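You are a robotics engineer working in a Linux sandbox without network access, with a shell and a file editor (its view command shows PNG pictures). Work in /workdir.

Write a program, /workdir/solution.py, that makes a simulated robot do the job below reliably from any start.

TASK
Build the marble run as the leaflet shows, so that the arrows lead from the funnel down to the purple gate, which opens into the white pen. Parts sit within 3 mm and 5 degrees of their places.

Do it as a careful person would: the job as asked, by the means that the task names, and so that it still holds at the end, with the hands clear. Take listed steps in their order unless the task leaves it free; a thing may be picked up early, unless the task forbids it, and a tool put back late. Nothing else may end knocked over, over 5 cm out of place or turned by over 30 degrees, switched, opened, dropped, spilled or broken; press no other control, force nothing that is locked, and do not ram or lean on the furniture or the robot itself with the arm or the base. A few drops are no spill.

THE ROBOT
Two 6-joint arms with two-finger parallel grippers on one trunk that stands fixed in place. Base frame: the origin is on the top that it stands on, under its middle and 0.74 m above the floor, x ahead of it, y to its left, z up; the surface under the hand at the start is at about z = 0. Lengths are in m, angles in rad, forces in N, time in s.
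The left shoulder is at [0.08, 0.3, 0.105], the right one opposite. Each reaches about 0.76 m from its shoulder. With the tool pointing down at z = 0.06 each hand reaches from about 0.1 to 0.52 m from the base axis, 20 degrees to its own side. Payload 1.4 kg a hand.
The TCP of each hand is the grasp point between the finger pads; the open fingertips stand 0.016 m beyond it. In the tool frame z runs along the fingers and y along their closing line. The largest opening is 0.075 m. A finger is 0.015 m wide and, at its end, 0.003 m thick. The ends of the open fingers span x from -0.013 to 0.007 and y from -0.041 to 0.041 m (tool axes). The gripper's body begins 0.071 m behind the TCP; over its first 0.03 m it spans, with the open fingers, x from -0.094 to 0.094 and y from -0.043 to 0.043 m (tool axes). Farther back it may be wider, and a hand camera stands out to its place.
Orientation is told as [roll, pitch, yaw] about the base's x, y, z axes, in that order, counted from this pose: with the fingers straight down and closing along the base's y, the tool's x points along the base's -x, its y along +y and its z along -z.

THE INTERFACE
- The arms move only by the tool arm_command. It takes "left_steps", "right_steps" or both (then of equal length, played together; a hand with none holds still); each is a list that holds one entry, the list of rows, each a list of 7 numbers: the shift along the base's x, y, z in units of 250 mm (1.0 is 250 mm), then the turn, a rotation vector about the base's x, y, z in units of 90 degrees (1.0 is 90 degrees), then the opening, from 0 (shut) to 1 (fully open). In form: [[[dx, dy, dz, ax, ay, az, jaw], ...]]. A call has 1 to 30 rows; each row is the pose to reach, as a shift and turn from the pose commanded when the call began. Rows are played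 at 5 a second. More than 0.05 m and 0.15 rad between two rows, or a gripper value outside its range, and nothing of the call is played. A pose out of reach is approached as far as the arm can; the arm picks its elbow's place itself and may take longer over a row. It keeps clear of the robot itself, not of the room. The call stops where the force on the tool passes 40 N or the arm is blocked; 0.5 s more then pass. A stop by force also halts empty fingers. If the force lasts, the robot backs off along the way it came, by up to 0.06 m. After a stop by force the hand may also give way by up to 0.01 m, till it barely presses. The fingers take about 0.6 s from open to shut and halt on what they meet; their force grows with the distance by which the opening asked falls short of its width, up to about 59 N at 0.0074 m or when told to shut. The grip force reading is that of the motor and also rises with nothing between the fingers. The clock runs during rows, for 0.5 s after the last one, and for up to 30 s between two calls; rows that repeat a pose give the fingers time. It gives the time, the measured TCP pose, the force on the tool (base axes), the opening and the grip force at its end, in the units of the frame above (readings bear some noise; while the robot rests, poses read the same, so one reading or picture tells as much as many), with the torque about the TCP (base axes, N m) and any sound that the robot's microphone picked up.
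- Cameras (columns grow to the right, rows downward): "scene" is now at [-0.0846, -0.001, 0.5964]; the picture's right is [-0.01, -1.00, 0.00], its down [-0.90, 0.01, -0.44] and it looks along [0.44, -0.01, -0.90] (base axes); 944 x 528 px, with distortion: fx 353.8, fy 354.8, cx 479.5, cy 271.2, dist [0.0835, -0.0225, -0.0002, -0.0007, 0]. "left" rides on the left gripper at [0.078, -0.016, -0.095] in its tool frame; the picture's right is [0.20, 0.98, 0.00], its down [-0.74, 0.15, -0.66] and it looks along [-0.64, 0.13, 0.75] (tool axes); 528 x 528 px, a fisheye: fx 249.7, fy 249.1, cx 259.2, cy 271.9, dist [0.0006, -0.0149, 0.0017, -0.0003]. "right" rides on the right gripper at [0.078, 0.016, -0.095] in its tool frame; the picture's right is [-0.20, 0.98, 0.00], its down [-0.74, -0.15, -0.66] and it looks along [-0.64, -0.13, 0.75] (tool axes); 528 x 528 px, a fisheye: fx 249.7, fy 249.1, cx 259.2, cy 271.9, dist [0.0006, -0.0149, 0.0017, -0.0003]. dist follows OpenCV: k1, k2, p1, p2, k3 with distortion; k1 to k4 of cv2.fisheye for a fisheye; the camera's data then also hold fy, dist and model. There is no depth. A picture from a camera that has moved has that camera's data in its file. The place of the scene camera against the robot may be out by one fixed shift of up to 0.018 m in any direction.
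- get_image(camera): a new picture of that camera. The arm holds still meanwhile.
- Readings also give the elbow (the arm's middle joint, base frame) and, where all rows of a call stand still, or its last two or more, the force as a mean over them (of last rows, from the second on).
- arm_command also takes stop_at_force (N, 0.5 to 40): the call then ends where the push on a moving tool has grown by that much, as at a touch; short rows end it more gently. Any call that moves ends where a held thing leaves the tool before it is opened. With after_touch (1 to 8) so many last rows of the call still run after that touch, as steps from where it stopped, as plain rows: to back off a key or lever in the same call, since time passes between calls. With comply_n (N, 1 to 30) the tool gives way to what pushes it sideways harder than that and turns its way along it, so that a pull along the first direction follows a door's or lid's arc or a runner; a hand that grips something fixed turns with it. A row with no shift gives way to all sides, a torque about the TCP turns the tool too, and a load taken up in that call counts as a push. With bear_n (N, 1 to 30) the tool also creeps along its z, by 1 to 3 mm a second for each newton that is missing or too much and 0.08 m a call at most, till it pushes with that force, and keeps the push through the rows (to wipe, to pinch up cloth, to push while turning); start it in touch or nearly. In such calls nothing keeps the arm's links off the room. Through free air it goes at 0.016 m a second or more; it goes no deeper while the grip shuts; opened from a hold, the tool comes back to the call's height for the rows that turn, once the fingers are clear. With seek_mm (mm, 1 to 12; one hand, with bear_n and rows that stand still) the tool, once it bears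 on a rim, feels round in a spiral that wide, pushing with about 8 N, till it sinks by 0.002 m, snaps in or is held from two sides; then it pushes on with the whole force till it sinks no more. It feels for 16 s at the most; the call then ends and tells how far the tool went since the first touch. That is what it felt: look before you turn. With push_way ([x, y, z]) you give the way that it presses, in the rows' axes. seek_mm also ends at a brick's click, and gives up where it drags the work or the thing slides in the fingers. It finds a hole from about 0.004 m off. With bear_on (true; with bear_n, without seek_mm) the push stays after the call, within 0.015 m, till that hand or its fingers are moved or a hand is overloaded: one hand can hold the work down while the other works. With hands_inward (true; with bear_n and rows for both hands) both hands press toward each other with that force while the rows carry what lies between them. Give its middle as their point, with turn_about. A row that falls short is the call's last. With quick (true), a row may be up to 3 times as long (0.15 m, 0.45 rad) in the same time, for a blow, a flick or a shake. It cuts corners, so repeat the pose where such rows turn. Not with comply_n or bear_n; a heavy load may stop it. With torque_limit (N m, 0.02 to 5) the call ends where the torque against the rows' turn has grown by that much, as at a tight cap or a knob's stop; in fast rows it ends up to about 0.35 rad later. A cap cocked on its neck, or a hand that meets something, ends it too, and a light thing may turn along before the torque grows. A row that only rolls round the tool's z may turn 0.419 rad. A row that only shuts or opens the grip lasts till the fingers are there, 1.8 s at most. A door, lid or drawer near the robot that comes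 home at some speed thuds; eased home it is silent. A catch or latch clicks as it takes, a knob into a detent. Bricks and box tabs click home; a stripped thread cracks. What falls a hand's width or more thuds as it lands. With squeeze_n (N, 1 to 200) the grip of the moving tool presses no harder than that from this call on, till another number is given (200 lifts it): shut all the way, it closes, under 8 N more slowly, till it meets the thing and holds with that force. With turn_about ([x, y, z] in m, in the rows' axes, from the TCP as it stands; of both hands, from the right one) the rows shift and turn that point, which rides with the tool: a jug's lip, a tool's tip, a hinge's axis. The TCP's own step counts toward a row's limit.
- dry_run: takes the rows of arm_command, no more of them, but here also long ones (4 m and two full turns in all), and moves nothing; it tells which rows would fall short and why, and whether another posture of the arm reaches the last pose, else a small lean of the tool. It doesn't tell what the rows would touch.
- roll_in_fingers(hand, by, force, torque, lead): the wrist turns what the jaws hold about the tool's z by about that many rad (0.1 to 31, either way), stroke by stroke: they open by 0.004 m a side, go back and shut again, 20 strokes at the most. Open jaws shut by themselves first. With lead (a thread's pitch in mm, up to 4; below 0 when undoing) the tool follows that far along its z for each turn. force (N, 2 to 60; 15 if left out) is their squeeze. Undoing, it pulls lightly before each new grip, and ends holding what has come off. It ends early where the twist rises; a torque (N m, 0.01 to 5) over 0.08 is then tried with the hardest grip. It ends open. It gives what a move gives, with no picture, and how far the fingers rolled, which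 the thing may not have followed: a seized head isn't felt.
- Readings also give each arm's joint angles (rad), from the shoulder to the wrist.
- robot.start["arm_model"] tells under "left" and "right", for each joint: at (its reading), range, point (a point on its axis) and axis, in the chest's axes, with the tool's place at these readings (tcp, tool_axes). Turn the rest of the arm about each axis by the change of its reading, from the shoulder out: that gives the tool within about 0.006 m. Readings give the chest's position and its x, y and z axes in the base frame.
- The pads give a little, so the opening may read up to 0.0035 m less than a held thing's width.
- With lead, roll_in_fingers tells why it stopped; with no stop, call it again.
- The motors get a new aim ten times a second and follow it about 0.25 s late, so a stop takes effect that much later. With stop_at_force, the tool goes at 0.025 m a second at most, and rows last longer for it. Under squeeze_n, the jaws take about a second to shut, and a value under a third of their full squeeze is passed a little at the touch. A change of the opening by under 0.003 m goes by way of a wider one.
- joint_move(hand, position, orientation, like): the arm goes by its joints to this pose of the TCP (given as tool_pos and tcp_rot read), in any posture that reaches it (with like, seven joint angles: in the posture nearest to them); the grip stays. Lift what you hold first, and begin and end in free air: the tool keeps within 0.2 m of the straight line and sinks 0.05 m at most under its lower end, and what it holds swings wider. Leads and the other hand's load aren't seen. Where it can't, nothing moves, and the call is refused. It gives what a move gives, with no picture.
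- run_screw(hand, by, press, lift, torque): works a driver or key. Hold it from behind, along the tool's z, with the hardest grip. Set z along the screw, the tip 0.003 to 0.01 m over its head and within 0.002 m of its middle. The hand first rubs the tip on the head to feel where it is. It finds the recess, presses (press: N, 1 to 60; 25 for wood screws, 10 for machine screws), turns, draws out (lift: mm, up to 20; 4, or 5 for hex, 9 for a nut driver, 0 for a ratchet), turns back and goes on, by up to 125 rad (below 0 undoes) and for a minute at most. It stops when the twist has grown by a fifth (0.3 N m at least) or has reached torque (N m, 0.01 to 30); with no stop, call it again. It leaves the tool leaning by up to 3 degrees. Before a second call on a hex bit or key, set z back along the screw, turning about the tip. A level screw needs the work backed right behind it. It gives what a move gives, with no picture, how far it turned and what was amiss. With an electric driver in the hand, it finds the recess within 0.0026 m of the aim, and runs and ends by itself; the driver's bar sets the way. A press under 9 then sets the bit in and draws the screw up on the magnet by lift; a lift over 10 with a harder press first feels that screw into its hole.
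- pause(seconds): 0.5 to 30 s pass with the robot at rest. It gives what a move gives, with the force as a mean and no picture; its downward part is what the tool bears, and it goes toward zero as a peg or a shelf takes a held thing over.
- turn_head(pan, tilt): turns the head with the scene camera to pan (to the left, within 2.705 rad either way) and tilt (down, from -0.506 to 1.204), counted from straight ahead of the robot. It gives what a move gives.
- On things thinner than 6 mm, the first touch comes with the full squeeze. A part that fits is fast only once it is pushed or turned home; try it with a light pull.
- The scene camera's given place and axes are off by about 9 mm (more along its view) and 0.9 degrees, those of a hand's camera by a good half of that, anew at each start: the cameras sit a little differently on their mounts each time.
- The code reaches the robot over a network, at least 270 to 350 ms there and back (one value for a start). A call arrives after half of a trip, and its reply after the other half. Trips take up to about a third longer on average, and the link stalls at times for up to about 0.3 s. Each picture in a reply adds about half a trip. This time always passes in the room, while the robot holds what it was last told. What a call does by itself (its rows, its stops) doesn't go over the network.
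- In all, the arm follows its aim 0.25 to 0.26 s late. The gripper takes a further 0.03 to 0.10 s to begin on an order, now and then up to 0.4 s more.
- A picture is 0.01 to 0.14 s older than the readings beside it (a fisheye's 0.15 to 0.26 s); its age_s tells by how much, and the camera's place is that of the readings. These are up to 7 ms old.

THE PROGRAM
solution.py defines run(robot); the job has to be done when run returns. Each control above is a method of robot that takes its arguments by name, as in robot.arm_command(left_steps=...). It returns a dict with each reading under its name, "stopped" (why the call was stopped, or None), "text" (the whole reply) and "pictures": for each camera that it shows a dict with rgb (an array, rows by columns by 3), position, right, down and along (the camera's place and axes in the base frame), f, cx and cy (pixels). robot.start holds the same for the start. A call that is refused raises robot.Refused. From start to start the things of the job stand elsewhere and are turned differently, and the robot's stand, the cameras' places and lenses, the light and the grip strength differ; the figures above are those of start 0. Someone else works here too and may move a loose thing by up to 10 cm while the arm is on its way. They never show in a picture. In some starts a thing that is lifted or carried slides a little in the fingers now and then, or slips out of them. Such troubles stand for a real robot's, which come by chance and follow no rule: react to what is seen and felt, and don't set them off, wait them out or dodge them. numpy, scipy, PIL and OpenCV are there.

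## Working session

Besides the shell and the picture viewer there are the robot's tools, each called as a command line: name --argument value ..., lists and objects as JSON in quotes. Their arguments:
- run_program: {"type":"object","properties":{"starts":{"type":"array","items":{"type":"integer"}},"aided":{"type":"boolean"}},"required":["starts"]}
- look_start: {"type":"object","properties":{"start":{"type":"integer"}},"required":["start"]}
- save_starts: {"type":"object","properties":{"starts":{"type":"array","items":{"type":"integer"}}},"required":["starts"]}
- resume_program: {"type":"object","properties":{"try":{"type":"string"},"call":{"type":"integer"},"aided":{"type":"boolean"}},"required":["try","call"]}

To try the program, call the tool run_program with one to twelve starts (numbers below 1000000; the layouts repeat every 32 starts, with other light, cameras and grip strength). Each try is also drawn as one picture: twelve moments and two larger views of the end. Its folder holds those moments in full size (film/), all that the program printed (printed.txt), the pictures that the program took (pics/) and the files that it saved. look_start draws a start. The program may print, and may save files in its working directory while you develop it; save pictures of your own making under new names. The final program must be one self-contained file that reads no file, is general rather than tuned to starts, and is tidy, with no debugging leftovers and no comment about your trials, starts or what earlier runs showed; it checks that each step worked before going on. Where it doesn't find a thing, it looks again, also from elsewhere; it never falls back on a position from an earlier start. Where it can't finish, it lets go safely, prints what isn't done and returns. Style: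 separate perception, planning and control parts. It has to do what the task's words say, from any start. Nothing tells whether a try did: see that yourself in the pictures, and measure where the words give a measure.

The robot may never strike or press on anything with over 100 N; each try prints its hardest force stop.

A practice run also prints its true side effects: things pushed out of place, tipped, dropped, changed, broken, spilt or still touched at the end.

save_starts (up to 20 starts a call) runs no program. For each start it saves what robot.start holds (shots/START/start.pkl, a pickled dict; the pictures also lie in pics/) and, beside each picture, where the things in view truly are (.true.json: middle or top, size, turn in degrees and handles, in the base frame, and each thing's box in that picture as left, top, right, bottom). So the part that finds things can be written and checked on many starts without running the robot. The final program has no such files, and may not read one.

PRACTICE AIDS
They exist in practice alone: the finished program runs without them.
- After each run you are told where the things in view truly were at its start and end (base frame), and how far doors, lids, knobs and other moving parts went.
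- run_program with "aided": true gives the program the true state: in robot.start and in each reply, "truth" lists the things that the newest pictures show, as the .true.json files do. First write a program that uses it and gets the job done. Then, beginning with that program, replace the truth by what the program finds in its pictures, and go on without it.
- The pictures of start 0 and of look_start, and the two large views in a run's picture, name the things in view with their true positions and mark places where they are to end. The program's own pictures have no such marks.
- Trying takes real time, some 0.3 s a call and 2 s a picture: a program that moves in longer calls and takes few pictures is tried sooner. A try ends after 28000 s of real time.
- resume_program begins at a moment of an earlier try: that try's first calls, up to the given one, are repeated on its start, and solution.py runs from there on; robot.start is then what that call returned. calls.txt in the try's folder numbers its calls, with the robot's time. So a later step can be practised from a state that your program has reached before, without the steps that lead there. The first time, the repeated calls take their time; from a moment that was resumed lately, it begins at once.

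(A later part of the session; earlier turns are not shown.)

```bash
cd /workdir/dev; cat src/36_world.py
```

```text
# ======================================================================================
# Perception: one Kalman filter over the arms' errors, the cameras' mounts and the things
# ======================================================================================

TABLE_X = (-0.03, 0.72)


def spread(shift, turn):
    """Six standard deviations, from mm and degrees (one number or three each)."""
    return np.r_[np.ones(3) * shift * MM, np.ones(3) * turn * DEG]


IN_HAND = spread((1.5, 0.3, 1.5), (0.7, 2.0, 0.7))  # of a held part, in the hand's axes, after a grip or a carry
NUDGE = spread((1.5, 1.5, 0), (0, 0, 1.0))          # of a loose thing, between two visits


class Belief:
    """A Gaussian belief over blocks of six numbers."""

    def __init__(self):
        self.mean, self.cov = np.zeros(0), np.zeros((0, 0))

    def add(self, sigma):
        block = slice(len(self.mean), len(self.mean) + 6)
        self.mean, self.cov = np.pad(self.mean, (0, 6)), np.pad(self.cov, (0, 6))
        self.blur(block, sigma)
        return block

    def blur(self, block, sigma, axes=np.eye(3)):
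        root = np.kron(np.eye(2), axes) * sigma
        self.cov[block, block] += root @ root.T

    def tie(self, block, rows):
        """Lets a new block's error follow the others: by rows times theirs."""
        mix = np.eye(len(self.mean))
        mix[block] += rows
        self.cov = mix @ self.cov @ mix.T

    def fade(self, block, keep, sigma):
        """Keeps only a share of what is known of a block whose spread, unobserved, is sigma."""
        self.mean[block] *= keep
        self.cov[block] *= keep
        self.cov[:, block] *= keep
        self.blur(block, sigma * np.sqrt(1 - keep ** 2))


class Node:
    """An estimated pose: an anchor in the parent's axes (or the base frame), and a step from it."""

    def __init__(self, belief, parent, anchor, sigma):
        self.belief, self.parent, self.anchor = belief, parent, anchor
        self.block = belief.add(sigma)

    def attach(self, parent, anchor, sigma):
        self.parent, self.anchor = parent, anchor
        self.belief.fade(self.block, 0.0, sigma)

    def blur(self, sigma, axes=np.eye(3)):
        """Adds doubt along the parent's axes, or along other axes given in those."""
        self.belief.blur(self.block, sigma, axes)

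    @property
    def doubt(self):
        return np.sqrt(np.abs(np.diag(self.belief.cov)[self.block]))

    @property
    def local(self):
        return stepped(self.anchor, self.belief.mean[self.block])

    @property
    def pose(self):
        return self.parent.pose @ self.local if self.parent else self.local

    def twists(self):
        """How the pose moves (the origin's velocity, then the turn) with each number of the belief."""
        twists = self.parent.twists() if self.parent else np.zeros((6, len(self.belief.mean)))
        axes = self.parent.pose[:3, :3] if self.parent else np.eye(3)
        twists[:, self.block] = np.block([[axes, np.cross(self.pose[:3, 3], axes.T).T], [0 * axes, axes]])
        return twists


class Thing(Node):
    """A thing on the table (no parent), in a hand or seated on the board."""
    ON_TABLE = spread((8, 8, 0), (0, 0, 4))

    def __init__(self, belief, kind, pose, camera):
        super().__init__(belief, None, pose, self.ON_TABLE)
        self.kind = kind
        self.heading_known = not kind.headings
        self.votes = np.zeros(len(kind.headings))  # for each turn from its present heading
        twists, ray = camera.twists(), pose[:3, 3] - camera.pose[:3, 3]
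        moves = twists[:3] + np.cross(twists[3:].T, pose[:3, 3]).T
        belief.tie(self.block, np.r_[moves - np.outer(ray / ray[2], moves[2]), UP[:, None] * twists[3:]])


class Hand:
    """Where a hand truly is for its joint readings."""
    DRIFT = np.array([2.0, 3.0, 3.0, 3.0, 3.0, 2.0]) * 1e-3  # joint errors that change with posture

    def __init__(self, belief, name, read_pose, camera_pose):
        self.belief, self.name = belief, name
        self.foot = Node(belief, None, frame(place=ARM_FOOT[name]), spread((8, 4, 4), (0.5, 1.0, 0.1)))
        self.offset = belief.add(np.array([0.7, 0.8, 1.0, 2.2, 2.0, 2.5]) * DEG)
        self.drift = belief.add(self.DRIFT)
        self.camera = Node(belief, self, inverse(read_pose) @ camera_pose, spread(4, 0.25))
        self.joints, self.slack, self.width = self.read_joints(read_pose), np.zeros(6), FULL_OPENING

    def read_joints(self, read_pose):
        return solve_joints(shifted(read_pose, -ARM_FOOT[self.name]))

    def read_pose(self, joints):
        return shifted(link_poses(joints)[..., -1, :, :], ARM_FOOT[self.name])

    def moved_to(self, read_pose):
        change = self.read_joints(read_pose) - self.joints
        if np.isfinite(change).all():
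            self.joints = self.joints + change
            self.slack = np.clip(self.slack - change, -BACKLASH, BACKLASH)
            self.belief.fade(self.drift, np.exp(-0.01 - length(change) / 1.5), self.DRIFT)

    @property
    def error(self):
        return self.belief.mean[self.offset] + self.belief.mean[self.drift] + self.slack

    def links(self, joints):
        """True poses of the joints and the hand at some readings."""
        return self.foot.pose @ link_poses(joints + self.error)

    def solve(self, poses):
        """The readings at which the hand truly has these poses."""
        return solve_joints(inverse(self.foot.pose) @ poses) - self.error

    @property
    def pose(self):
        return self.links(self.joints)[-1]

    def twists(self):
        twists = self.foot.twists()
        twists[:, self.offset] = twists[:, self.drift] = joint_twists(self.links(self.joints))
        return twists

    def gripper(self):
        """Shapes and poses of the two fingers, then of the body."""
        pose = self.pose
        return [(FINGERS[side], pose @ upright(0, side * self.width / 2)) for side in (1, -1)] + [(GRIPPER_BODY, pose)]

    def balls(self, joints, opening, load=None):
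        """Balls (..., n, 4) that cover the arm, then the hand, its fingers and its load."""
        links = self.links(joints)
        own = [HAND_BALLS, [np.r_[carry(self.camera.local, CAMERA_BALL[None, :3])[0], CAMERA_BALL[3]]], finger_balls(opening)]
        if load:
            skin = load.kind.shape.points
            own.append(np.pad(carry(load.local, skin[::len(skin) // 45]), ((0, 0), (0, 1))))
        own = np.concatenate(own)
        centres = np.concatenate([carry(links[..., joint, :, :], np.array([place])) for joint, place, _ in ARM_BALLS]
                                 + [carry(links[..., -1, :, :], own[:, :3])], -2)
        radii = np.r_[[radius for _, _, radius in ARM_BALLS], own[:, 3]]
        return np.concatenate([centres, np.broadcast_to(radii[:, None], centres.shape[:-1] + (1,))], -1)

    def screens(self, camera):
        """Balls that may hide things from a camera; its own gripper is drawn exactly and so left out."""
        balls, links = self.balls(self.joints, self.width), self.links(self.joints)
        upper_arm = np.linspace(self.foot.pose[:3, 3] - 0.05 * UP, links[2, :3, 3], 10)
        return np.r_[np.c_[upper_arm, np.full(10, 0.05)], balls[:len(ARM_BALLS)] if camera is self.camera else balls]


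@dataclass
class Sight:
    """A picture after it has been fitted."""
    picture: Picture
    camera: Node
    shown: dict = field(default_factory=dict)    # thing: number of outline points in view
    support: dict = field(default_factory=dict)  # thing: share of them that lie on an edge

    def confirms(self, thing):
        return self.shown.get(thing, 0) >= 12 and self.support[thing] >= 0.5

    def denies(self, thing):
        return self.shown.get(thing, 0) >= 25 and self.support[thing] < 0.35


class World:
    """All that is known of the robot and the table."""
    EDGE_SIGMA = 0.6      # pixels
    EDGES_PER_BODY = 25   # neighbouring edge points err alike, so more than these add nothing
    HEADING_MARGIN = 22   # mm^2

    def __init__(self, start):
        self.belief = Belief()
        self.hands = {name: Hand(self.belief, name, tool_pose(start, name), Picture(start["pictures"][name]).pose)
                      for name in HANDS}
        self.head = Node(self.belief, None, np.eye(4), spread(8, 0.2))
        self.cameras = {name: hand.camera for name, hand in self.hands.items()}
        self.cameras["scene"] = Node(self.belief, self.head, np.eye(4), spread(5, 0.5))
        self.whites = {}
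        self.things = []
        self.mirages = []  # kind and place of what a close look did not bear out
        self.table_y = (-0.35, 0.35)

    def all_of(self, kind):
        return [thing for thing in self.things if thing.kind is kind]

    @property
    def board(self):
        return self.all_of(BOARD)[0]

    def bodies(self, camera, but=None):
        """Shapes and poses, in a camera's axes, of the things and then of the camera's own gripper."""
        bodies = [(thing.kind.shape, thing.pose) for thing in self.things if thing is not but]
        bodies += camera.parent.gripper() if isinstance(camera.parent, Hand) else []
        view = inverse(camera.pose)
        return [(shape, view @ pose) for shape, pose in bodies]

    def screened(self, camera, points):
        """Whether an arm stands between a camera and points given in its axes."""
        balls = np.concatenate([hand.screens(camera) for hand in self.hands.values()])
        centres = carry(inverse(camera.pose), balls[:, :3])
        along = unit(points) @ centres.T
        return ((length(centres) ** 2 - along ** 2 < (balls[:, 3] + 5 * MM) ** 2)
                & (along > balls[:, 3]) & (along < length(points)[:, None])).any(1)

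    def take_in(self, name, data):
        """Starts a sight from a camera's new picture."""
        picture, camera = Picture(data), self.cameras[name]
        if name in self.hands:
            self.hands[name].moved_to(picture.pose @ inverse(camera.anchor))
        else:
            self.head.anchor = picture.pose
            self.head.blur(spread(0.7, 0.07))
        table = np.array(list(itertools.product(np.arange(0, 0.7, 0.015), np.arange(*self.table_y, 0.015), [0])))
        points = carry(inverse(camera.pose), table)
        points = points[picture.shows(points)]
        points = points[cast(self.bodies(camera), unit(points))[0] > length(points)]
        white = table_grey(picture.sample(picture.project(points))) if len(points) >= 20 else None
        if white is not None:
            self.whites[name] = white
        picture.balance(self.whites.get(name, np.full(3, 150.0)))
        return Sight(picture, camera)

    def fit(self, sight):
        """Corrects the belief so that the outlines of things and fingers lie on the picture's edges."""
        picture, camera, belief = sight.picture, sight.camera, self.belief
        movers = self.things + [camera.parent] * 2 * isinstance(camera.parent, Hand)
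        wanted = [i for i, mover in enumerate(movers) if getattr(mover, "kind", None) not in (LEAFLET, DISH)]
        values, vectors = np.linalg.eigh(belief.cov)
        root = (vectors * np.sqrt(np.abs(values)))[:, values > 1e-14]
        camera_twists = camera.twists()
        twists = np.array([(mover.twists() - camera_twists) @ root for mover in movers])
        prior, step = belief.mean.copy(), self._first_guess(sight, twists)
        for shrink in 0.6 ** np.arange(8):
            belief.mean = prior + root @ step
            bodies = self.bodies(camera)
            borders = outline(picture, bodies, wanted)
            points = borders.seen_from([pose for _, pose in bodies])
            unsure = np.array([not getattr(mover, "heading_known", True) for mover in movers])
            keep = ~self.screened(camera, points) & ~(unsure[borders.body] & np.isin(borders.inner, INK))
            borders, points = borders[keep], points[keep]
            if not len(borders):
                belief.mean = prior
                return sight
            pull = np.einsum("ni,nij->nj", borders.normal, picture.slopes(points)) @ camera.pose[:3, :3].T
            rows = np.einsum("ni,nij->nj", np.c_[pull, np.cross(carry(camera.pose, points), pull)], twists[borders.body])
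            spans = np.maximum(3, shrink * np.clip(3 + 2.5 * length(rows), 6, 24))
            offsets, quality = find_edges(picture, borders, picture.project(points), spans)
            counts = np.bincount(borders.body, minlength=len(movers))
            trust = (quality * np.minimum(1, self.EDGES_PER_BODY / counts[borders.body])
                     * np.where(borders.inner == COLOUR["brown"], 0.15, 1) / (self.EDGE_SIGMA * spans / 3) ** 2)
            offsets = offsets + rows @ step
            for width in (1.0, 0.7, 0.5, 0.4, 0.33):
                weights = trust / (1 + ((offsets - rows @ step) / (width * spans)) ** 2) ** 2
                certainty = np.eye(len(step)) + rows.T @ (rows * weights[:, None])
                step = np.linalg.solve(certainty, rows.T @ (weights * offsets))
            if spans.max() <= 3:
                break
        belief.mean, belief.cov = prior + root @ step, root @ np.linalg.solve(certainty, root.T)
        on_edge = ramp(quality, 0, 2 * ANY_EDGE) * (np.abs(offsets - rows @ step) < 1.5)
        plain = ~np.isin(borders.inner, INK)
        for index, thing in enumerate(self.things):
            own = (borders.body == index) & plain
            sight.shown[thing], sight.support[thing] = own.sum(), on_edge[own].sum() / max(own.sum(), 1)
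        return sight

    def _first_guess(self, sight, twists):
        """Where the camera may be far off, a step of the belief that puts the things on their colours."""
        picture, pose = sight.picture, sight.camera.pose
        standing = [i for i, thing in enumerate(self.things) if thing.kind.probes and thing.parent is None]
        if not standing:
            return np.zeros(twists.shape[2])
        common = twists[standing].mean(0)
        hand = self.bodies(sight.camera)[len(self.things):]
        probes, doubt = [], 0.0
        for thing in (self.things[i] for i in standing if self.things[i].kind is not LEAFLET):
            for colour, points in thing.kind.probes.items():
                points = carry(thing.pose, MM * np.array(points, float))
                seen = carry(inverse(pose), points)
                points = points[picture.shows(seen, 20) & np.isinf(cast(hand, unit(seen))[0])]
                if len(points):
                    moves = common[:3] + np.cross(common[3:].T, points[:, None]).swapaxes(1, 2)
                    probes.append((colour, points, moves))
                    doubt = max(doubt, np.sqrt((moves[0] ** 2).sum()) * picture.focal[0] / length(points[0] - pose[:3, 3]))
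        if doubt < 10:
            return np.zeros(twists.shape[2])
        basis = np.linalg.svd(common, full_matrices=False)[2]
        random, middle, width = np.random.default_rng(0), np.zeros(6), 1.2 * np.eye(6)
        for softness in (9, 6, 4, 3, 2):
            trials = middle + random.normal(size=(500, 6)) @ width
            score = -0.3 * (trials ** 2).sum(1)
            for colour, points, moves in probes:
                moved = carry(inverse(pose), points + np.einsum("nij,tj->tni", moves @ basis.T, trials))
                layer = cv2.GaussianBlur(picture.colour_map(colour), (0, 0), softness)
                score += picture.sample(picture.project(moved), layer).sum(1)
            best = trials[np.argsort(-score)[:40]]
            middle, width = best.mean(0), 1.3 * np.linalg.cholesky(np.cov(best.T) + 1e-4 * np.eye(6)).T
        return middle @ basis

    def search(self, sight, kind, x_range, y_range, but=None):
        """Poses of things of a kind that the picture shows and that are not known yet, the best first."""
        picture, view = sight.picture, inverse(sight.camera.pose)
        margin = kind.shape.reach + 20 * MM
        overhead = Overhead(picture, view, *((low - margin, high + margin) for low, high in (x_range, y_range)))
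        seeds = (colour_seeds(overhead, kind, np.eye(4), kind.search_turns) if kind.probes
                 else rim_seeds(overhead, 27.5 * MM, 42 * MM))
        seeds = [seed for seed in seeds if x_range[0] < seed[0, 3] < x_range[1] and y_range[0] < seed[1, 3] < y_range[1]]
        if kind is LEAFLET:
            return seeds[:1]
        taken = Room([(thing.kind.blocks, thing.pose) for thing in self.things if thing is not but])
        others, found = self.bodies(sight.camera, but), []
        seeds = itertools.islice((seed for seed in seeds if not taken.holds(kind, seed)), 16)
        trials = [polish(picture, view, kind, seed, others) for seed in seeds]
        trials = [(score - 0.15 * sum(seen is kind and length(place - pose[:3, 3]) < 12 * MM for seen, place in self.mirages), pose)
                  for score, pose, _ in trials]
        for score, pose in sorted(trials, key=lambda trial: -trial[0]):
            if score > 0.45 and not taken.holds(kind, pose):
                found.append(pose)
                taken.add(kind.blocks, pose)
        return found

    def missing(self):
        return EXPECTED - Counter(thing.kind for thing in self.things)

    def complete(self, sight):
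        """Adds those of the missing things that the picture clearly shows."""
        known = len(self.things)
        for kind, count in self.missing().items():
            for pose in self.search(sight, kind, TABLE_X, self.table_y)[:count]:
                self.things.append(Thing(self.belief, kind, pose, sight.camera))
        if len(self.things) > known:
            self.fit(sight)
            self.things[known:] = [thing for thing in self.things[known:]
                                   if thing.kind in (LEAFLET, DISH) or sight.support.get(thing, 0) >= 0.55]

    def follow_slide(self, sight, thing):
        """Moves a held part along the finger pads to where the picture shows it, if it has slid there."""
        hand, camera = thing.parent, sight.camera
        pads = hand.pose[:3, :3] @ axis_turn(0, np.pi / 2)
        score, pose, before = polish(sight.picture, inverse(camera.pose), thing.kind, thing.pose,
                                     self.bodies(camera, thing), pads, turns=4)
        if score > before + 0.12:
            thing.attach(hand, inverse(hand.pose) @ pose, IN_HAND)

    def judge_heading(self, sight, thing):
        """Turns a chute or the gate to the heading that suits the looks at it best, and notes if that is sure."""
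        kind, camera = thing.kind, sight.camera
        thing.votes += heading_scores(sight.picture, kind, inverse(camera.pose) @ thing.pose, self.bodies(camera, thing))
        turns, best = np.array(kind.headings), thing.votes.argmax()
        margin = thing.votes[best] - thing.votes[np.abs(wrap(turns - turns[best])) > 35 * DEG].max()
        if thing.votes[best] > thing.votes[0] + 3:
            thing.anchor = frame(thing.anchor[:3, :3] @ axis_turn(2, turns[best]), thing.anchor[:3, 3])
            thing.votes = np.roll(thing.votes, -best)
            thing.blur(spread(0, (0, 0, 6)))
        thing.heading_known = margin > self.HEADING_MARGIN
        return margin
```

```bash
cd /workdir/dev; cat src/50_plan.py src/60_control.py
```

```text
# ======================================================================================
# Planning
# ======================================================================================

TILTS = np.arange(-50, 61, 10) * DEG  # about the closing line; positive lowers the camera
PAD = 4 * MM                          # the middle of the pads lies this far beyond the TCP
AROUND = np.arange(24) * 15 * DEG


def grasp_pose(yaw, tilt, height, along=0.0):
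    """A hand pose in a thing's axes, with the pads' middle on the thing's middle line."""
    return upright(along, 0, height, yaw) @ frame(axis_turn(1, -np.asarray(tilt))) @ frame(place=(0, 0, PAD))


@dataclass(frozen=True)
class Way:
    """How a hand comes to a part and leaves it."""
    spare: float        # opening beyond the part's width
    back: float         # straight run along the hand's axis
    table_lift: float   # straight rise of the part over the table
    tower_lift: float   # and over its slot
    cost: float

    def opening(self, width):
        return min(width + self.spare, FULL_OPENING)

    def entry(self, hold):
        return hold @ frame(place=(0, 0, self.back))

    def lift(self, on_tower):
        return (self.tower_lift if on_tower else self.table_lift) * UP


WAYS = (Way(30 * MM, 60 * MM, 55 * MM, 34 * MM, 0.0), Way(30 * MM, 28 * MM, 15 * MM, 19 * MM, 1.5),
        Way(14 * MM, 28 * MM, 15 * MM, 19 * MM, 3.0))


@dataclass
class Grasps:
    """Ways to hold a kind of part. Those in one row differ only by a turn that the part does not show."""
    poses: np.ndarray
    costs: np.ndarray
    width: float

    @classmethod
    def of_rows(cls, kind, rows, height, width):
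        """rows: yaws, tilt, place along the part, cost. Drops those in which the hand would foul the part."""
        grasps = cls(np.array([grasp_pose(np.array(yaws), tilt, height, along) for yaws, tilt, along, _ in rows]),
                     np.array([cost + 1.5 * (tilt - 15 * DEG) ** 2 for _, tilt, _, cost in rows]), width)
        part, poses, balls = Room([(kind.blocks, np.eye(4))]), grasps.poses[:, 0], np.r_[HAND_BALLS, [NOMINAL_CAMERA_BALL]]
        fingers = np.concatenate([FINGERS[side].points[::2] + [0, side * (width / 2 + MM), 0] for side in (1, -1)])
        fingers = np.concatenate([fingers + MM * np.array(error) for error in ((-5, 0, -3), (5, 0, -3))])
        return grasps[(part.gaps(carry(poses, balls[:, :3]), balls[:, 3]).min(1) > 5 * MM)
                      & (part.gaps(carry(poses, fingers)).min(1) > 0)]

    @classmethod
    def firm(cls, kind):
        """Grasps that are good for pressing the part home; they keep off the gate's spout and window."""
        if kind.round:
            rows = [(AROUND, tilt, 0, 0) for tilt in TILTS]
        elif len(kind.sockets) == 2:
            rows = [([yaw], tilt, along * MM, abs(along) / 30) for yaw in (0, np.pi) for tilt in (*TILTS, 45 * DEG)
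                    for along in (0, -18, 18)]
        else:
            rows = [([(yaw + aside) * DEG], tilt, 0, 0.7 * (yaw == 0) + (aside / 45) ** 2)
                    for yaw in (0, 180) for aside in (-40, -20, 0, 20, 40) for tilt in TILTS]
        return cls.of_rows(kind, rows, kind.grip_height, kind.grip_width)

    @classmethod
    def makeshift(cls, kind):
        """Grasps from any side at the top of a tube, for parts and slots that are hard to get at."""
        yaws = [AROUND] if kind.round else AROUND[:, None]
        rows = [(yaw, tilt, along, 3.0) for along in kind.sockets for yaw in yaws for tilt in TILTS]
        return cls.of_rows(kind, rows, kind.top_grip_height, kind.top_grip_width)

    def __getitem__(self, rows):
        return Grasps(self.poses[rows], self.costs[rows], self.width)


@dataclass
class Move:
    """One carry: a hand takes a thing with a grasp and sets it down at goal, in a slot or on the table."""
    hand: Hand
    thing: Thing
    grasp: np.ndarray
    width: float
    goal: np.ndarray
    slot: Slot
    cost: float


def by_cost(move):
    return move.cost


class Planner:
    RELAY_COST = 3.0      # of setting a part down and taking it anew
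    MAKESHIFT_COST = 7.0  # of seating a part with a makeshift grasp
    PATH_MARGINS = (28 * MM, 16 * MM, 8 * MM)
    LEVERS = np.array([0.45, 0.45, 0.35, 0.25, 0.2, 0.12])  # travel of the hand per rad of each joint

    def __init__(self, world):
        self.world = world
        self.grasps = {kind: (Grasps.firm(kind), Grasps.makeshift(kind)) for kind in PARTS.values()}
        self.keep_out = {name: Room([([block], np.eye(4)) for block in keep_out(SIDE[name])]) for name in HANDS}
        self.failures = []  # hand and pose of grasps that did not work

    def room(self, hand, *but):
        """What a hand must keep clear of, with the other arm parked."""
        room = Room([(thing.kind.blocks, thing.pose) for thing in self.world.things
                     if thing not in but and not isinstance(thing.parent, Hand)])
        for block in ROBOT_BLOCKS:
            room.add([block])
        for other in self.world.hands.values():
            if other is not hand:
                room.add([(x, y, 0, 0, r, z - r, z + r) for x, y, z, r in other.balls(PARKED, FULL_OPENING) / MM])
                room.add([(80, 300 * SIDE[other.name], 0, 0, 45, 60, 250)])
        return room

    def clearance(self, hand, joints, opening, room, load=None, table_allowance=0.0):
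        """The least gap to the room, the table, the walls at its sides, the upper arm and the keep-out."""
        balls = hand.balls(joints, opening, load)
        centres, radii = balls[..., :3], balls[..., 3]
        right, left = self.world.table_y
        gaps = np.minimum.reduce([room.gaps(centres, radii), centres[..., 1] - radii - right,
                                  left + 0.15 - centres[..., 1] - radii,
                                  centres[..., 2] - radii + table_allowance * (radii < 6 * MM)])
        shoulder, elbow = (hand.links(joints)[..., joint, None, :3, 3] for joint in (1, 2))
        reach, way = centres[..., len(ARM_BALLS):, :] - shoulder, elbow - shoulder
        share = np.clip((reach * way).sum(-1) / (way * way).sum(-1), 0, 1)
        own = length(reach - share[..., None] * way) - radii[..., len(ARM_BALLS):] - UPPER_ARM_RADIUS
        fingers = finger_balls(opening)
        barred = self.keep_out[hand.name].gaps(carry(hand.read_pose(joints), fingers[:, :3]), fingers[:, 3])
        return np.minimum.reduce([gaps.min(-1), own.min(-1), barred.min(-1) + 2 * MM])

    @staticmethod
    def posture_cost(joints, leeway=0.0):
        """Grows near the joints' limits, at full stretch and with a wrist bent aside; inf beyond."""
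        margin = np.minimum(joints - JOINT_LOW, JOINT_HIGH - joints).min(-1)
        elbow, aside, roll = joints[..., 2], joints[..., 4], joints[..., 5]
        cost = 2.5 * ramp(margin, 0.25, 0.05) ** 2 + 3 * ramp(elbow, -0.6, -1.15) ** 2 + 0.8 * aside ** 2 + 0.08 * roll ** 2
        within = (margin > 0.06 - 0.04 * leeway) & (elbow > -1.15 - 0.08 * leeway) & (np.abs(aside) < 1.1 + 0.1 * leeway)
        return np.where(within, cost, np.inf)

    def _rate_way(self, hand, holds, width, way, on_tower, room, leeway):
        entries = way.entry(holds)
        joints = hand.solve(np.stack([holds, (holds + entries) / 2, entries, shifted(holds, way.lift(on_tower))]))
        costs = self.posture_cost(joints, leeway).max(0) + way.cost
        usable = np.isfinite(costs)
        if usable.any():
            gaps = self.clearance(hand, joints[:, usable], way.opening(width), room, table_allowance=13 * MM).min(0)
            costs[usable] += np.where(gaps > (2 - 2.5 * leeway) * MM, 5 * ramp(gaps, 18 * MM, 2 * MM) ** 2, np.inf)
        return costs

    def rate(self, hand, holds, width, on_tower, room, leeway=0.0):
        """The cost of each hand pose as a place to take or leave a part, and the best of the WAYS there.

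        Plans keep some reserve to the limits; a leeway of 1 gives it up.
        """
        costs, ways = np.full(holds.shape[:-2], np.inf), np.zeros(holds.shape[:-2], int)
        least = self.posture_cost(hand.solve(holds), leeway)
        for index, way in enumerate(WAYS):
            worth = least + way.cost < costs
            if worth.any():
                trial = self._rate_way(hand, holds[worth], width, way, on_tower, room, leeway)
                ways[worth] = np.where(trial < costs[worth], index, ways[worth])
                costs[worth] = np.minimum(trial, costs[worth])
        for failed in (pose for failed_hand, pose in self.failures if failed_hand is hand):
            alike = ramp(np.abs(holds[..., :3, :3] - failed[:3, :3]).max((-1, -2)), 1.0, 0.0)
            costs += (length(holds[..., :3, 3] - failed[:3, 3]) < 25 * MM) * (0.7 + 2.0 * alike)
        return costs, ways

    def best_hold(self, hand, thing, holds, width, on_tower):
        """Of some hand poses at a part, the best with its way, or None; the first is preferred."""
        costs, ways = self.rate(hand, holds, width, on_tower, self.room(hand, thing), leeway=1.0)
        best = (costs + 0.4 * (np.arange(len(costs)) > 0)).argmin()
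        return (holds[best], WAYS[ways[best]]) if np.isfinite(costs[best]) else None

    def _station(self, grasps, pose, on_tower, rooms):
        """For each hand and row of grasps, the least cost at a pose of the part, and its column."""
        costs = np.array([self.rate(hand, pose @ grasps.poses, grasps.width, on_tower, room)[0]
                          for hand, room in rooms.items()])
        return costs.min(-1) + grasps.costs / 2, costs.argmin(-1)

    def _free_spots(self, thing):
        """Poses on the table, clear of everything else, where a part may be set down in passing."""
        kind, (right, left) = thing.kind, self.world.table_y
        room = self.room(self.world.hands["left"], thing)
        turns = [0] if kind.round else np.arange(12) * 30 * DEG
        x, y, turn = np.array(list(itertools.product(
            np.arange(0.12, 0.5, 0.04), np.arange(max(right + 0.12, -0.6), min(left - 0.12, 0.6), 0.04), turns))).T
        spots = upright(x, y, 0, turn)
        gaps = room.gaps(carry(spots, kind.shape.points[::len(kind.shape.points) // 40])).min(1)
        costs = 2 * ramp(gaps, 45 * MM, 15 * MM)
        order = np.argsort(costs + 2.5 * np.abs(y) + np.random.default_rng(0).uniform(0, 1, len(spots)))
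        order = order[gaps[order] > 15 * MM][:60 if kind.round else 200]
        return spots[order], costs[order]

    def _cheapest(self, thing, grasps, rooms, goals, slot, further):
        """The best carry with these grasps to one of the goals, given the costs that follow at each."""
        take, take_columns = self._station(grasps, thing.pose, False, rooms)
        rows = np.argsort(take.min(0))[:2000 // len(goals)]
        grasps, take, take_columns = grasps[rows], take[:, rows], take_columns[:, rows]
        leave, leave_columns = map(np.array, zip(*(self._station(grasps, goal, slot is not None, rooms) for goal in goals)))
        total = take + leave + further[:, None, None]
        goal, side, row = np.unravel_index(total.argmin(), total.shape)
        grasp = grasps.poses[row, take_columns[side, row]]
        end = goals[goal] @ grasps.poses[row, leave_columns[goal, side, row]] @ inverse(grasp)
        return Move(list(rooms)[side], thing, grasp, grasps.width, end, slot, total.min())

    def _direct(self, thing, slot, makeshift=False):
        rooms = {hand: self.room(hand, thing) for hand in self.world.hands.values()}
        goals, further = [self.world.board.pose @ slot.on_board], np.array([self.MAKESHIFT_COST * makeshift])
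        return self._cheapest(thing, self.grasps[thing.kind][makeshift], rooms, goals, slot, further)

    def _relayed(self, thing, slot):
        """The best carry to a spot from which the part gets to the slot in one or two more; any spot if no slot."""
        rooms = {hand: self.room(hand, thing) for hand in self.world.hands.values()}
        firm, makeshift = self.grasps[thing.kind]
        spots, spot_costs = self._free_spots(thing)
        further = spot_costs + self.RELAY_COST
        if slot:
            at_slot = self._station(firm, self.world.board.pose @ slot.on_board, True, rooms)[0]
            at_spots = np.array([self._station(firm, spot, False, rooms)[0] for spot in spots])
            at_once = further + (at_spots + at_slot).min((1, 2))
            onward = np.minimum(at_slot, (at_spots + at_once[:, None, None]).min(0))
            further = further + (at_spots + onward).min((1, 2))
        best = np.argsort(further)[:40]
        move = self._cheapest(thing, firm, rooms, spots[best], None, further[best])
        if move.cost > further.min() + 4:
            move = min(move, self._cheapest(thing, makeshift, rooms, spots[best], None, further[best]), key=by_cost)
        return move

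    def _clearing(self, thing):
        """A carry that takes away a loose neighbour, if the part can be grasped without its neighbours."""
        loose = [other for other in self.world.things if other.kind in self.grasps and other.parent is None]
        options = []
        for hand, grasps in itertools.product(self.world.hands.values(), self.grasps[thing.kind]):
            holds = (thing.pose @ grasps.poses).reshape(-1, 4, 4)
            costs = self.rate(hand, holds, grasps.width, False, self.room(hand, *loose))[0]
            options.append((costs.min(), hand, holds[costs.argmin()]))
        cost, hand, hold = min(options, key=lambda option: option[0])
        if np.isfinite(cost):
            balls = hand.balls(hand.solve(hold), FULL_OPENING)
            gaps = {other: Room([(other.kind.blocks, other.pose)]).gaps(balls[:, :3], balls[:, 3]).min()
                    for other in loose if other is not thing}
            return [self._relayed(other, None) for other in gaps if gaps[other] < 10 * MM]
        return []

    def unloading(self, hand, thing):
        """The carry that sets a held part down on the table as it is held."""
        spots, costs = self._free_spots(thing)
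        if thing.kind.round:
            spots, costs = (spots[:, None] @ upright(0, 0, 0, AROUND)).reshape(-1, 4, 4), np.repeat(costs, len(AROUND))
        grasp = inverse(thing.local)
        costs = costs + self.rate(hand, spots @ grasp, hand.width, False, self.room(hand, thing))[0]
        return Move(hand, thing, grasp, hand.width + 1.5 * MM, spots[costs.argmin()], None, costs.min())

    def next_move(self, slots):
        """The best carry toward filling one of the slots, or None."""
        pairs = [(thing, slot) for slot in slots for thing in self.world.all_of(slot.kind) if thing.parent is None]
        moves = [self._direct(*pair) for pair in pairs]
        if min(map(by_cost, moves), default=0) > self.RELAY_COST + 2.5:
            moves += [move for pair in pairs for move in (self._relayed(*pair), self._direct(*pair, makeshift=True))]
        if np.isinf(min(map(by_cost, moves), default=0)):
            moves += [move for thing in dict(pairs) for move in self._clearing(thing)]
        return min((move for move in moves if np.isfinite(move.cost)), key=by_cost, default=None)

    def vantage(self, hand, point, distance, margin, shunned):
        """Joints from which the hand's camera sees a point, if possible not from the shunned places; or None."""
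        yaw, tilt, back = np.array(list(itertools.product(
            AROUND, np.arange(-10, 61, 10) * DEG, distance * np.array([1, 1.4, 2, 3])))).T
        poses = frame(place=point) @ grasp_pose(yaw, tilt, 0.0) @ upright(-0.15 * back, 0, back)
        joints = hand.solve(poses)
        costs = self.posture_cost(joints) + back / distance + (tilt + 10 * DEG) ** 2
        usable = np.isfinite(costs)
        costs[usable] += np.where(self.clearance(hand, joints[usable], FULL_OPENING, self.room(hand)) > margin, 0, np.inf)
        sides = unit((poses @ hand.camera.local)[:, :3, 3] - point)
        for eye in shunned:
            costs += 4 * ramp(length(sides - unit(eye - point)), 0.8, 0.0)
        return joints[costs.argmin()] if np.isfinite(costs.min()) else None

    def route(self, hand, goal, opening, load=None):
        """Rows of joints that lead the arm to goal clear of everything; or None."""
        room = self.room(hand, load)
        ends = np.array([hand.joints, goal])
        end_gaps, end_places = self.clearance(hand, ends, opening, room, load), hand.links(ends)[:, -1, :3, 3]

        def leg(start, end):
            joints = np.linspace(start, end, 2 + int(np.abs(end - start) @ self.LEVERS / 0.008))
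            from_ends = length(hand.links(joints)[:, -1, None, :3, 3] - end_places)
            return joints, self.clearance(hand, joints, opening, room, load), (end_gaps + 0.15 * from_ends).min(1)

        nodes = self._waypoints(hand, ends)
        nodes = np.r_[ends, nodes[self.clearance(hand, nodes, opening, room, load) > np.minimum(end_gaps.min(), 0.02)]]
        legs = {}
        for margin in self.PATH_MARGINS:
            lengths = length((nodes[:, None] - nodes) * self.LEVERS) + 0.05
            for _ in range(150):
                previous = dijkstra(lengths, indices=1, return_predecessors=True)[1]
                if previous[0] < 0:
                    break
                path = [0]
                while path[-1] != 1:
                    path.append(previous[path[-1]])
                for pair in zip(path, path[1:]):
                    if pair not in legs:
                        legs[pair] = leg(*nodes[list(pair)])
                    _, gaps, at_hand = legs[pair]
                    if (gaps < np.minimum(margin, at_hand) - 3 * MM).any():
                        lengths[pair] = lengths[pair[::-1]] = 0
                        break
                else:
                    return np.concatenate([self._paced(hand, *legs[pair][:2]) for pair in zip(path, path[1:])])
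        return None

    def _waypoints(self, hand, ends):
        """Postures above the two ends, between them and scattered about."""
        poses = hand.links(ends)[:, -1]
        raised = [hand.solve(shifted(poses, height * UP)) for height in (0.04, 0.09, 0.16)]
        raised += [hand.solve(poses @ frame(place=(0, 0, back))) for back in (0.05, 0.11)]
        raised += [ends + share * (PARKED - ends) * [0, 1, 1, 1, 1, 0] for share in (0.15, 0.3, 0.55, 1.0)]
        random = np.random.default_rng(0)
        between = ends[0] + random.uniform(0, 1, (50, 1)) * (ends[1] - ends[0])
        between += random.uniform(0, 0.7, (50, 1)) * (PARKED - between) * [0, 1, 1, 1, 1, 0] + random.normal(0, 0.15, (50, 6))
        nodes = np.concatenate(raised + [np.mean(raised, 1), between, [PARKED]])
        return nodes[np.minimum(nodes - JOINT_LOW, JOINT_HIGH - nodes).min(1) > 0.03]

    def _paced(self, hand, joints, gaps):
        """Thins a leg out to rows: short ones near things and at its ends, where the lagging arm cuts corners."""
        poses = hand.links(joints)[:, -1]
        travel = length(np.diff(carry(poses, MM * np.array([[0, 0, 0], [-90, 0, 90], [90, 0, 90]])), axis=0)).max(1)
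        turn = Rotation.from_matrix(poses[1:, :3, :3] @ np.swapaxes(poses[:-1, :3, :3], 1, 2)).magnitude()
        done = np.cumsum(travel)
        stride = np.minimum.reduce([0.010 + 0.6 * np.maximum(gaps[1:], 0), 0.016 + 0.7 * np.minimum(done, done[-1] - done)])
        time = np.r_[0, np.cumsum(np.maximum(travel / np.minimum(stride, 0.044), turn / 0.13) + 1e-9)]
        shares = np.interp(np.linspace(0, time[-1], 2 + int(time[-1]))[1:], time, np.linspace(0, 1, len(joints)))
        return joints[0] + shares[:, None] * (joints[-1] - joints[0])


# ======================================================================================
# Control
# ======================================================================================

class Setback(Exception):
    """A step did not go as planned; the job looks again and goes on from what it sees."""


def miss(pose, goal):
    """How far a pose is from a goal, with a turn counted at the distance of a part's end."""
    step = pose_step(pose, goal)
    return np.hypot(length(step[:3]), 60 * MM * length(step[3:]))


class Arm:
    """Moves one arm, allowing for its soft and sticky joints."""
    STILL = 0.4e-3  # joint changes below this are not worth making

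    def __init__(self, robot, hand):
        self.robot, self.hand = robot, hand
        self.readings = robot.start
        self.aimed = tool_pose(robot.start, hand.name)
        self.in_step = False  # whether aimed is exactly what the robot holds as its command
        self.opening = FULL_OPENING
        self.way = np.zeros(6)  # in which each joint moved last

    def _note(self, readings):
        self.readings = readings
        self.hand.moved_to(tool_pose(readings, self.hand.name))
        self.hand.width = readings[self.hand.name + "_grip_width"]

    def get_in_step(self):
        """In free air, makes the present pose the commanded one."""
        if not self.in_step:
            name = self.hand.name
            place, turn, joints = (list(self.readings[name + key]) for key in ("_tool_pos", "_tcp_rot", "_joint angles"))
            self.aimed = tool_pose(self.readings, name)
            self._note(self.robot.joint_move(hand=name, position=place, orientation=turn, like=joints))
            self.in_step = True

    def _play(self, aims):
        """Plays poses as rows, with more in between where they lie too far apart."""
        poses = [self.aimed]
        for aim in aims:
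            start, step = poses[-1], pose_step(poses[-1], aim)
            count = 1 + int(max(length(step[:3]) / 0.048, length(step[3:]) / 0.145))
            poses += [stepped(start, step * (i + 1) / count) for i in range(count)]
        for first in range(1, len(poses), 30):
            batch = poses[first:first + 30]
            rows = [[*(pose_step(self.aimed, pose) / np.repeat([0.25, np.pi / 2], 3)).tolist(), self.opening / FULL_OPENING]
                    for pose in batch]
            self._note(self.robot.arm_command(**{self.hand.name + "_steps": [rows]}))
            self.aimed = batch[-1]
            if self.readings["stopped"] or any(words in self.readings["text"] for words in ("out of reach", "would meet")):
                self.aimed, self.in_step = tool_pose(self.readings, self.hand.name), False
                self.way = np.zeros(6)
                raise Setback(f"the {self.hand.name} arm stopped short: {self.readings['stopped'] or 'out of reach'}")

    def follow(self, path, push=np.zeros(3)):
        """Leads the arm along rows of joint readings; push is a force (base axes) to end with."""
        joints, aims = self.hand.joints, []
        for row in path:
            moving = np.abs(row - joints) > self.STILL
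            self.way, joints = np.where(moving, np.sign(row - joints), self.way), np.where(moving, row, joints)
            aims.append(row + self.way * FRICTION_LAG)
        if push.any():
            links = self.hand.links(path[-1])
            give = joint_twists(links).T @ np.r_[push, np.cross(links[-1, :3, 3], push)] / STIFFNESS
            aims += [aims[-1] + share * give for share in (0.5, 1.0)]
        self._play(self.hand.read_pose(np.array(aims + aims[-1:])))

    def straight(self, *goals, stride=15 * MM, push=np.zeros(3)):
        """Takes the hand in straight lines through some true poses."""
        hand, poses = self.hand, []
        for start, goal in zip((hand.pose, *goals), goals):
            step, count = pose_step(start, goal), 1 + int(miss(start, goal) / stride)
            poses += [stepped(start, step * (i + 1) / count) for i in range(count)]
        path = hand.solve(np.array(poses))
        if not (np.minimum(path - JOINT_LOW, JOINT_HIGH - path) > 0).all():
            raise Setback(f"the {hand.name} hand cannot go straight to its aim")
        self.follow(path + hand.slack - np.clip(hand.slack - (path - hand.joints), -BACKLASH, BACKLASH), push)

    def reach(self, goal, tolerance, tries=3):
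        """Goes straight to a true pose, and again while it is not there."""
        for _ in range(tries):
            if miss(self.hand.pose, goal) > tolerance:
                self.straight(goal)

    def relax(self):
        """Takes the push off whatever the hand touches, without moving it."""
        self.way = np.zeros(6)
        self.follow([self.hand.joints])

    def set_opening(self, opening):
        if abs(opening - self.opening) > 3 * MM:
            self.opening = opening
            self._play([self.aimed])
```

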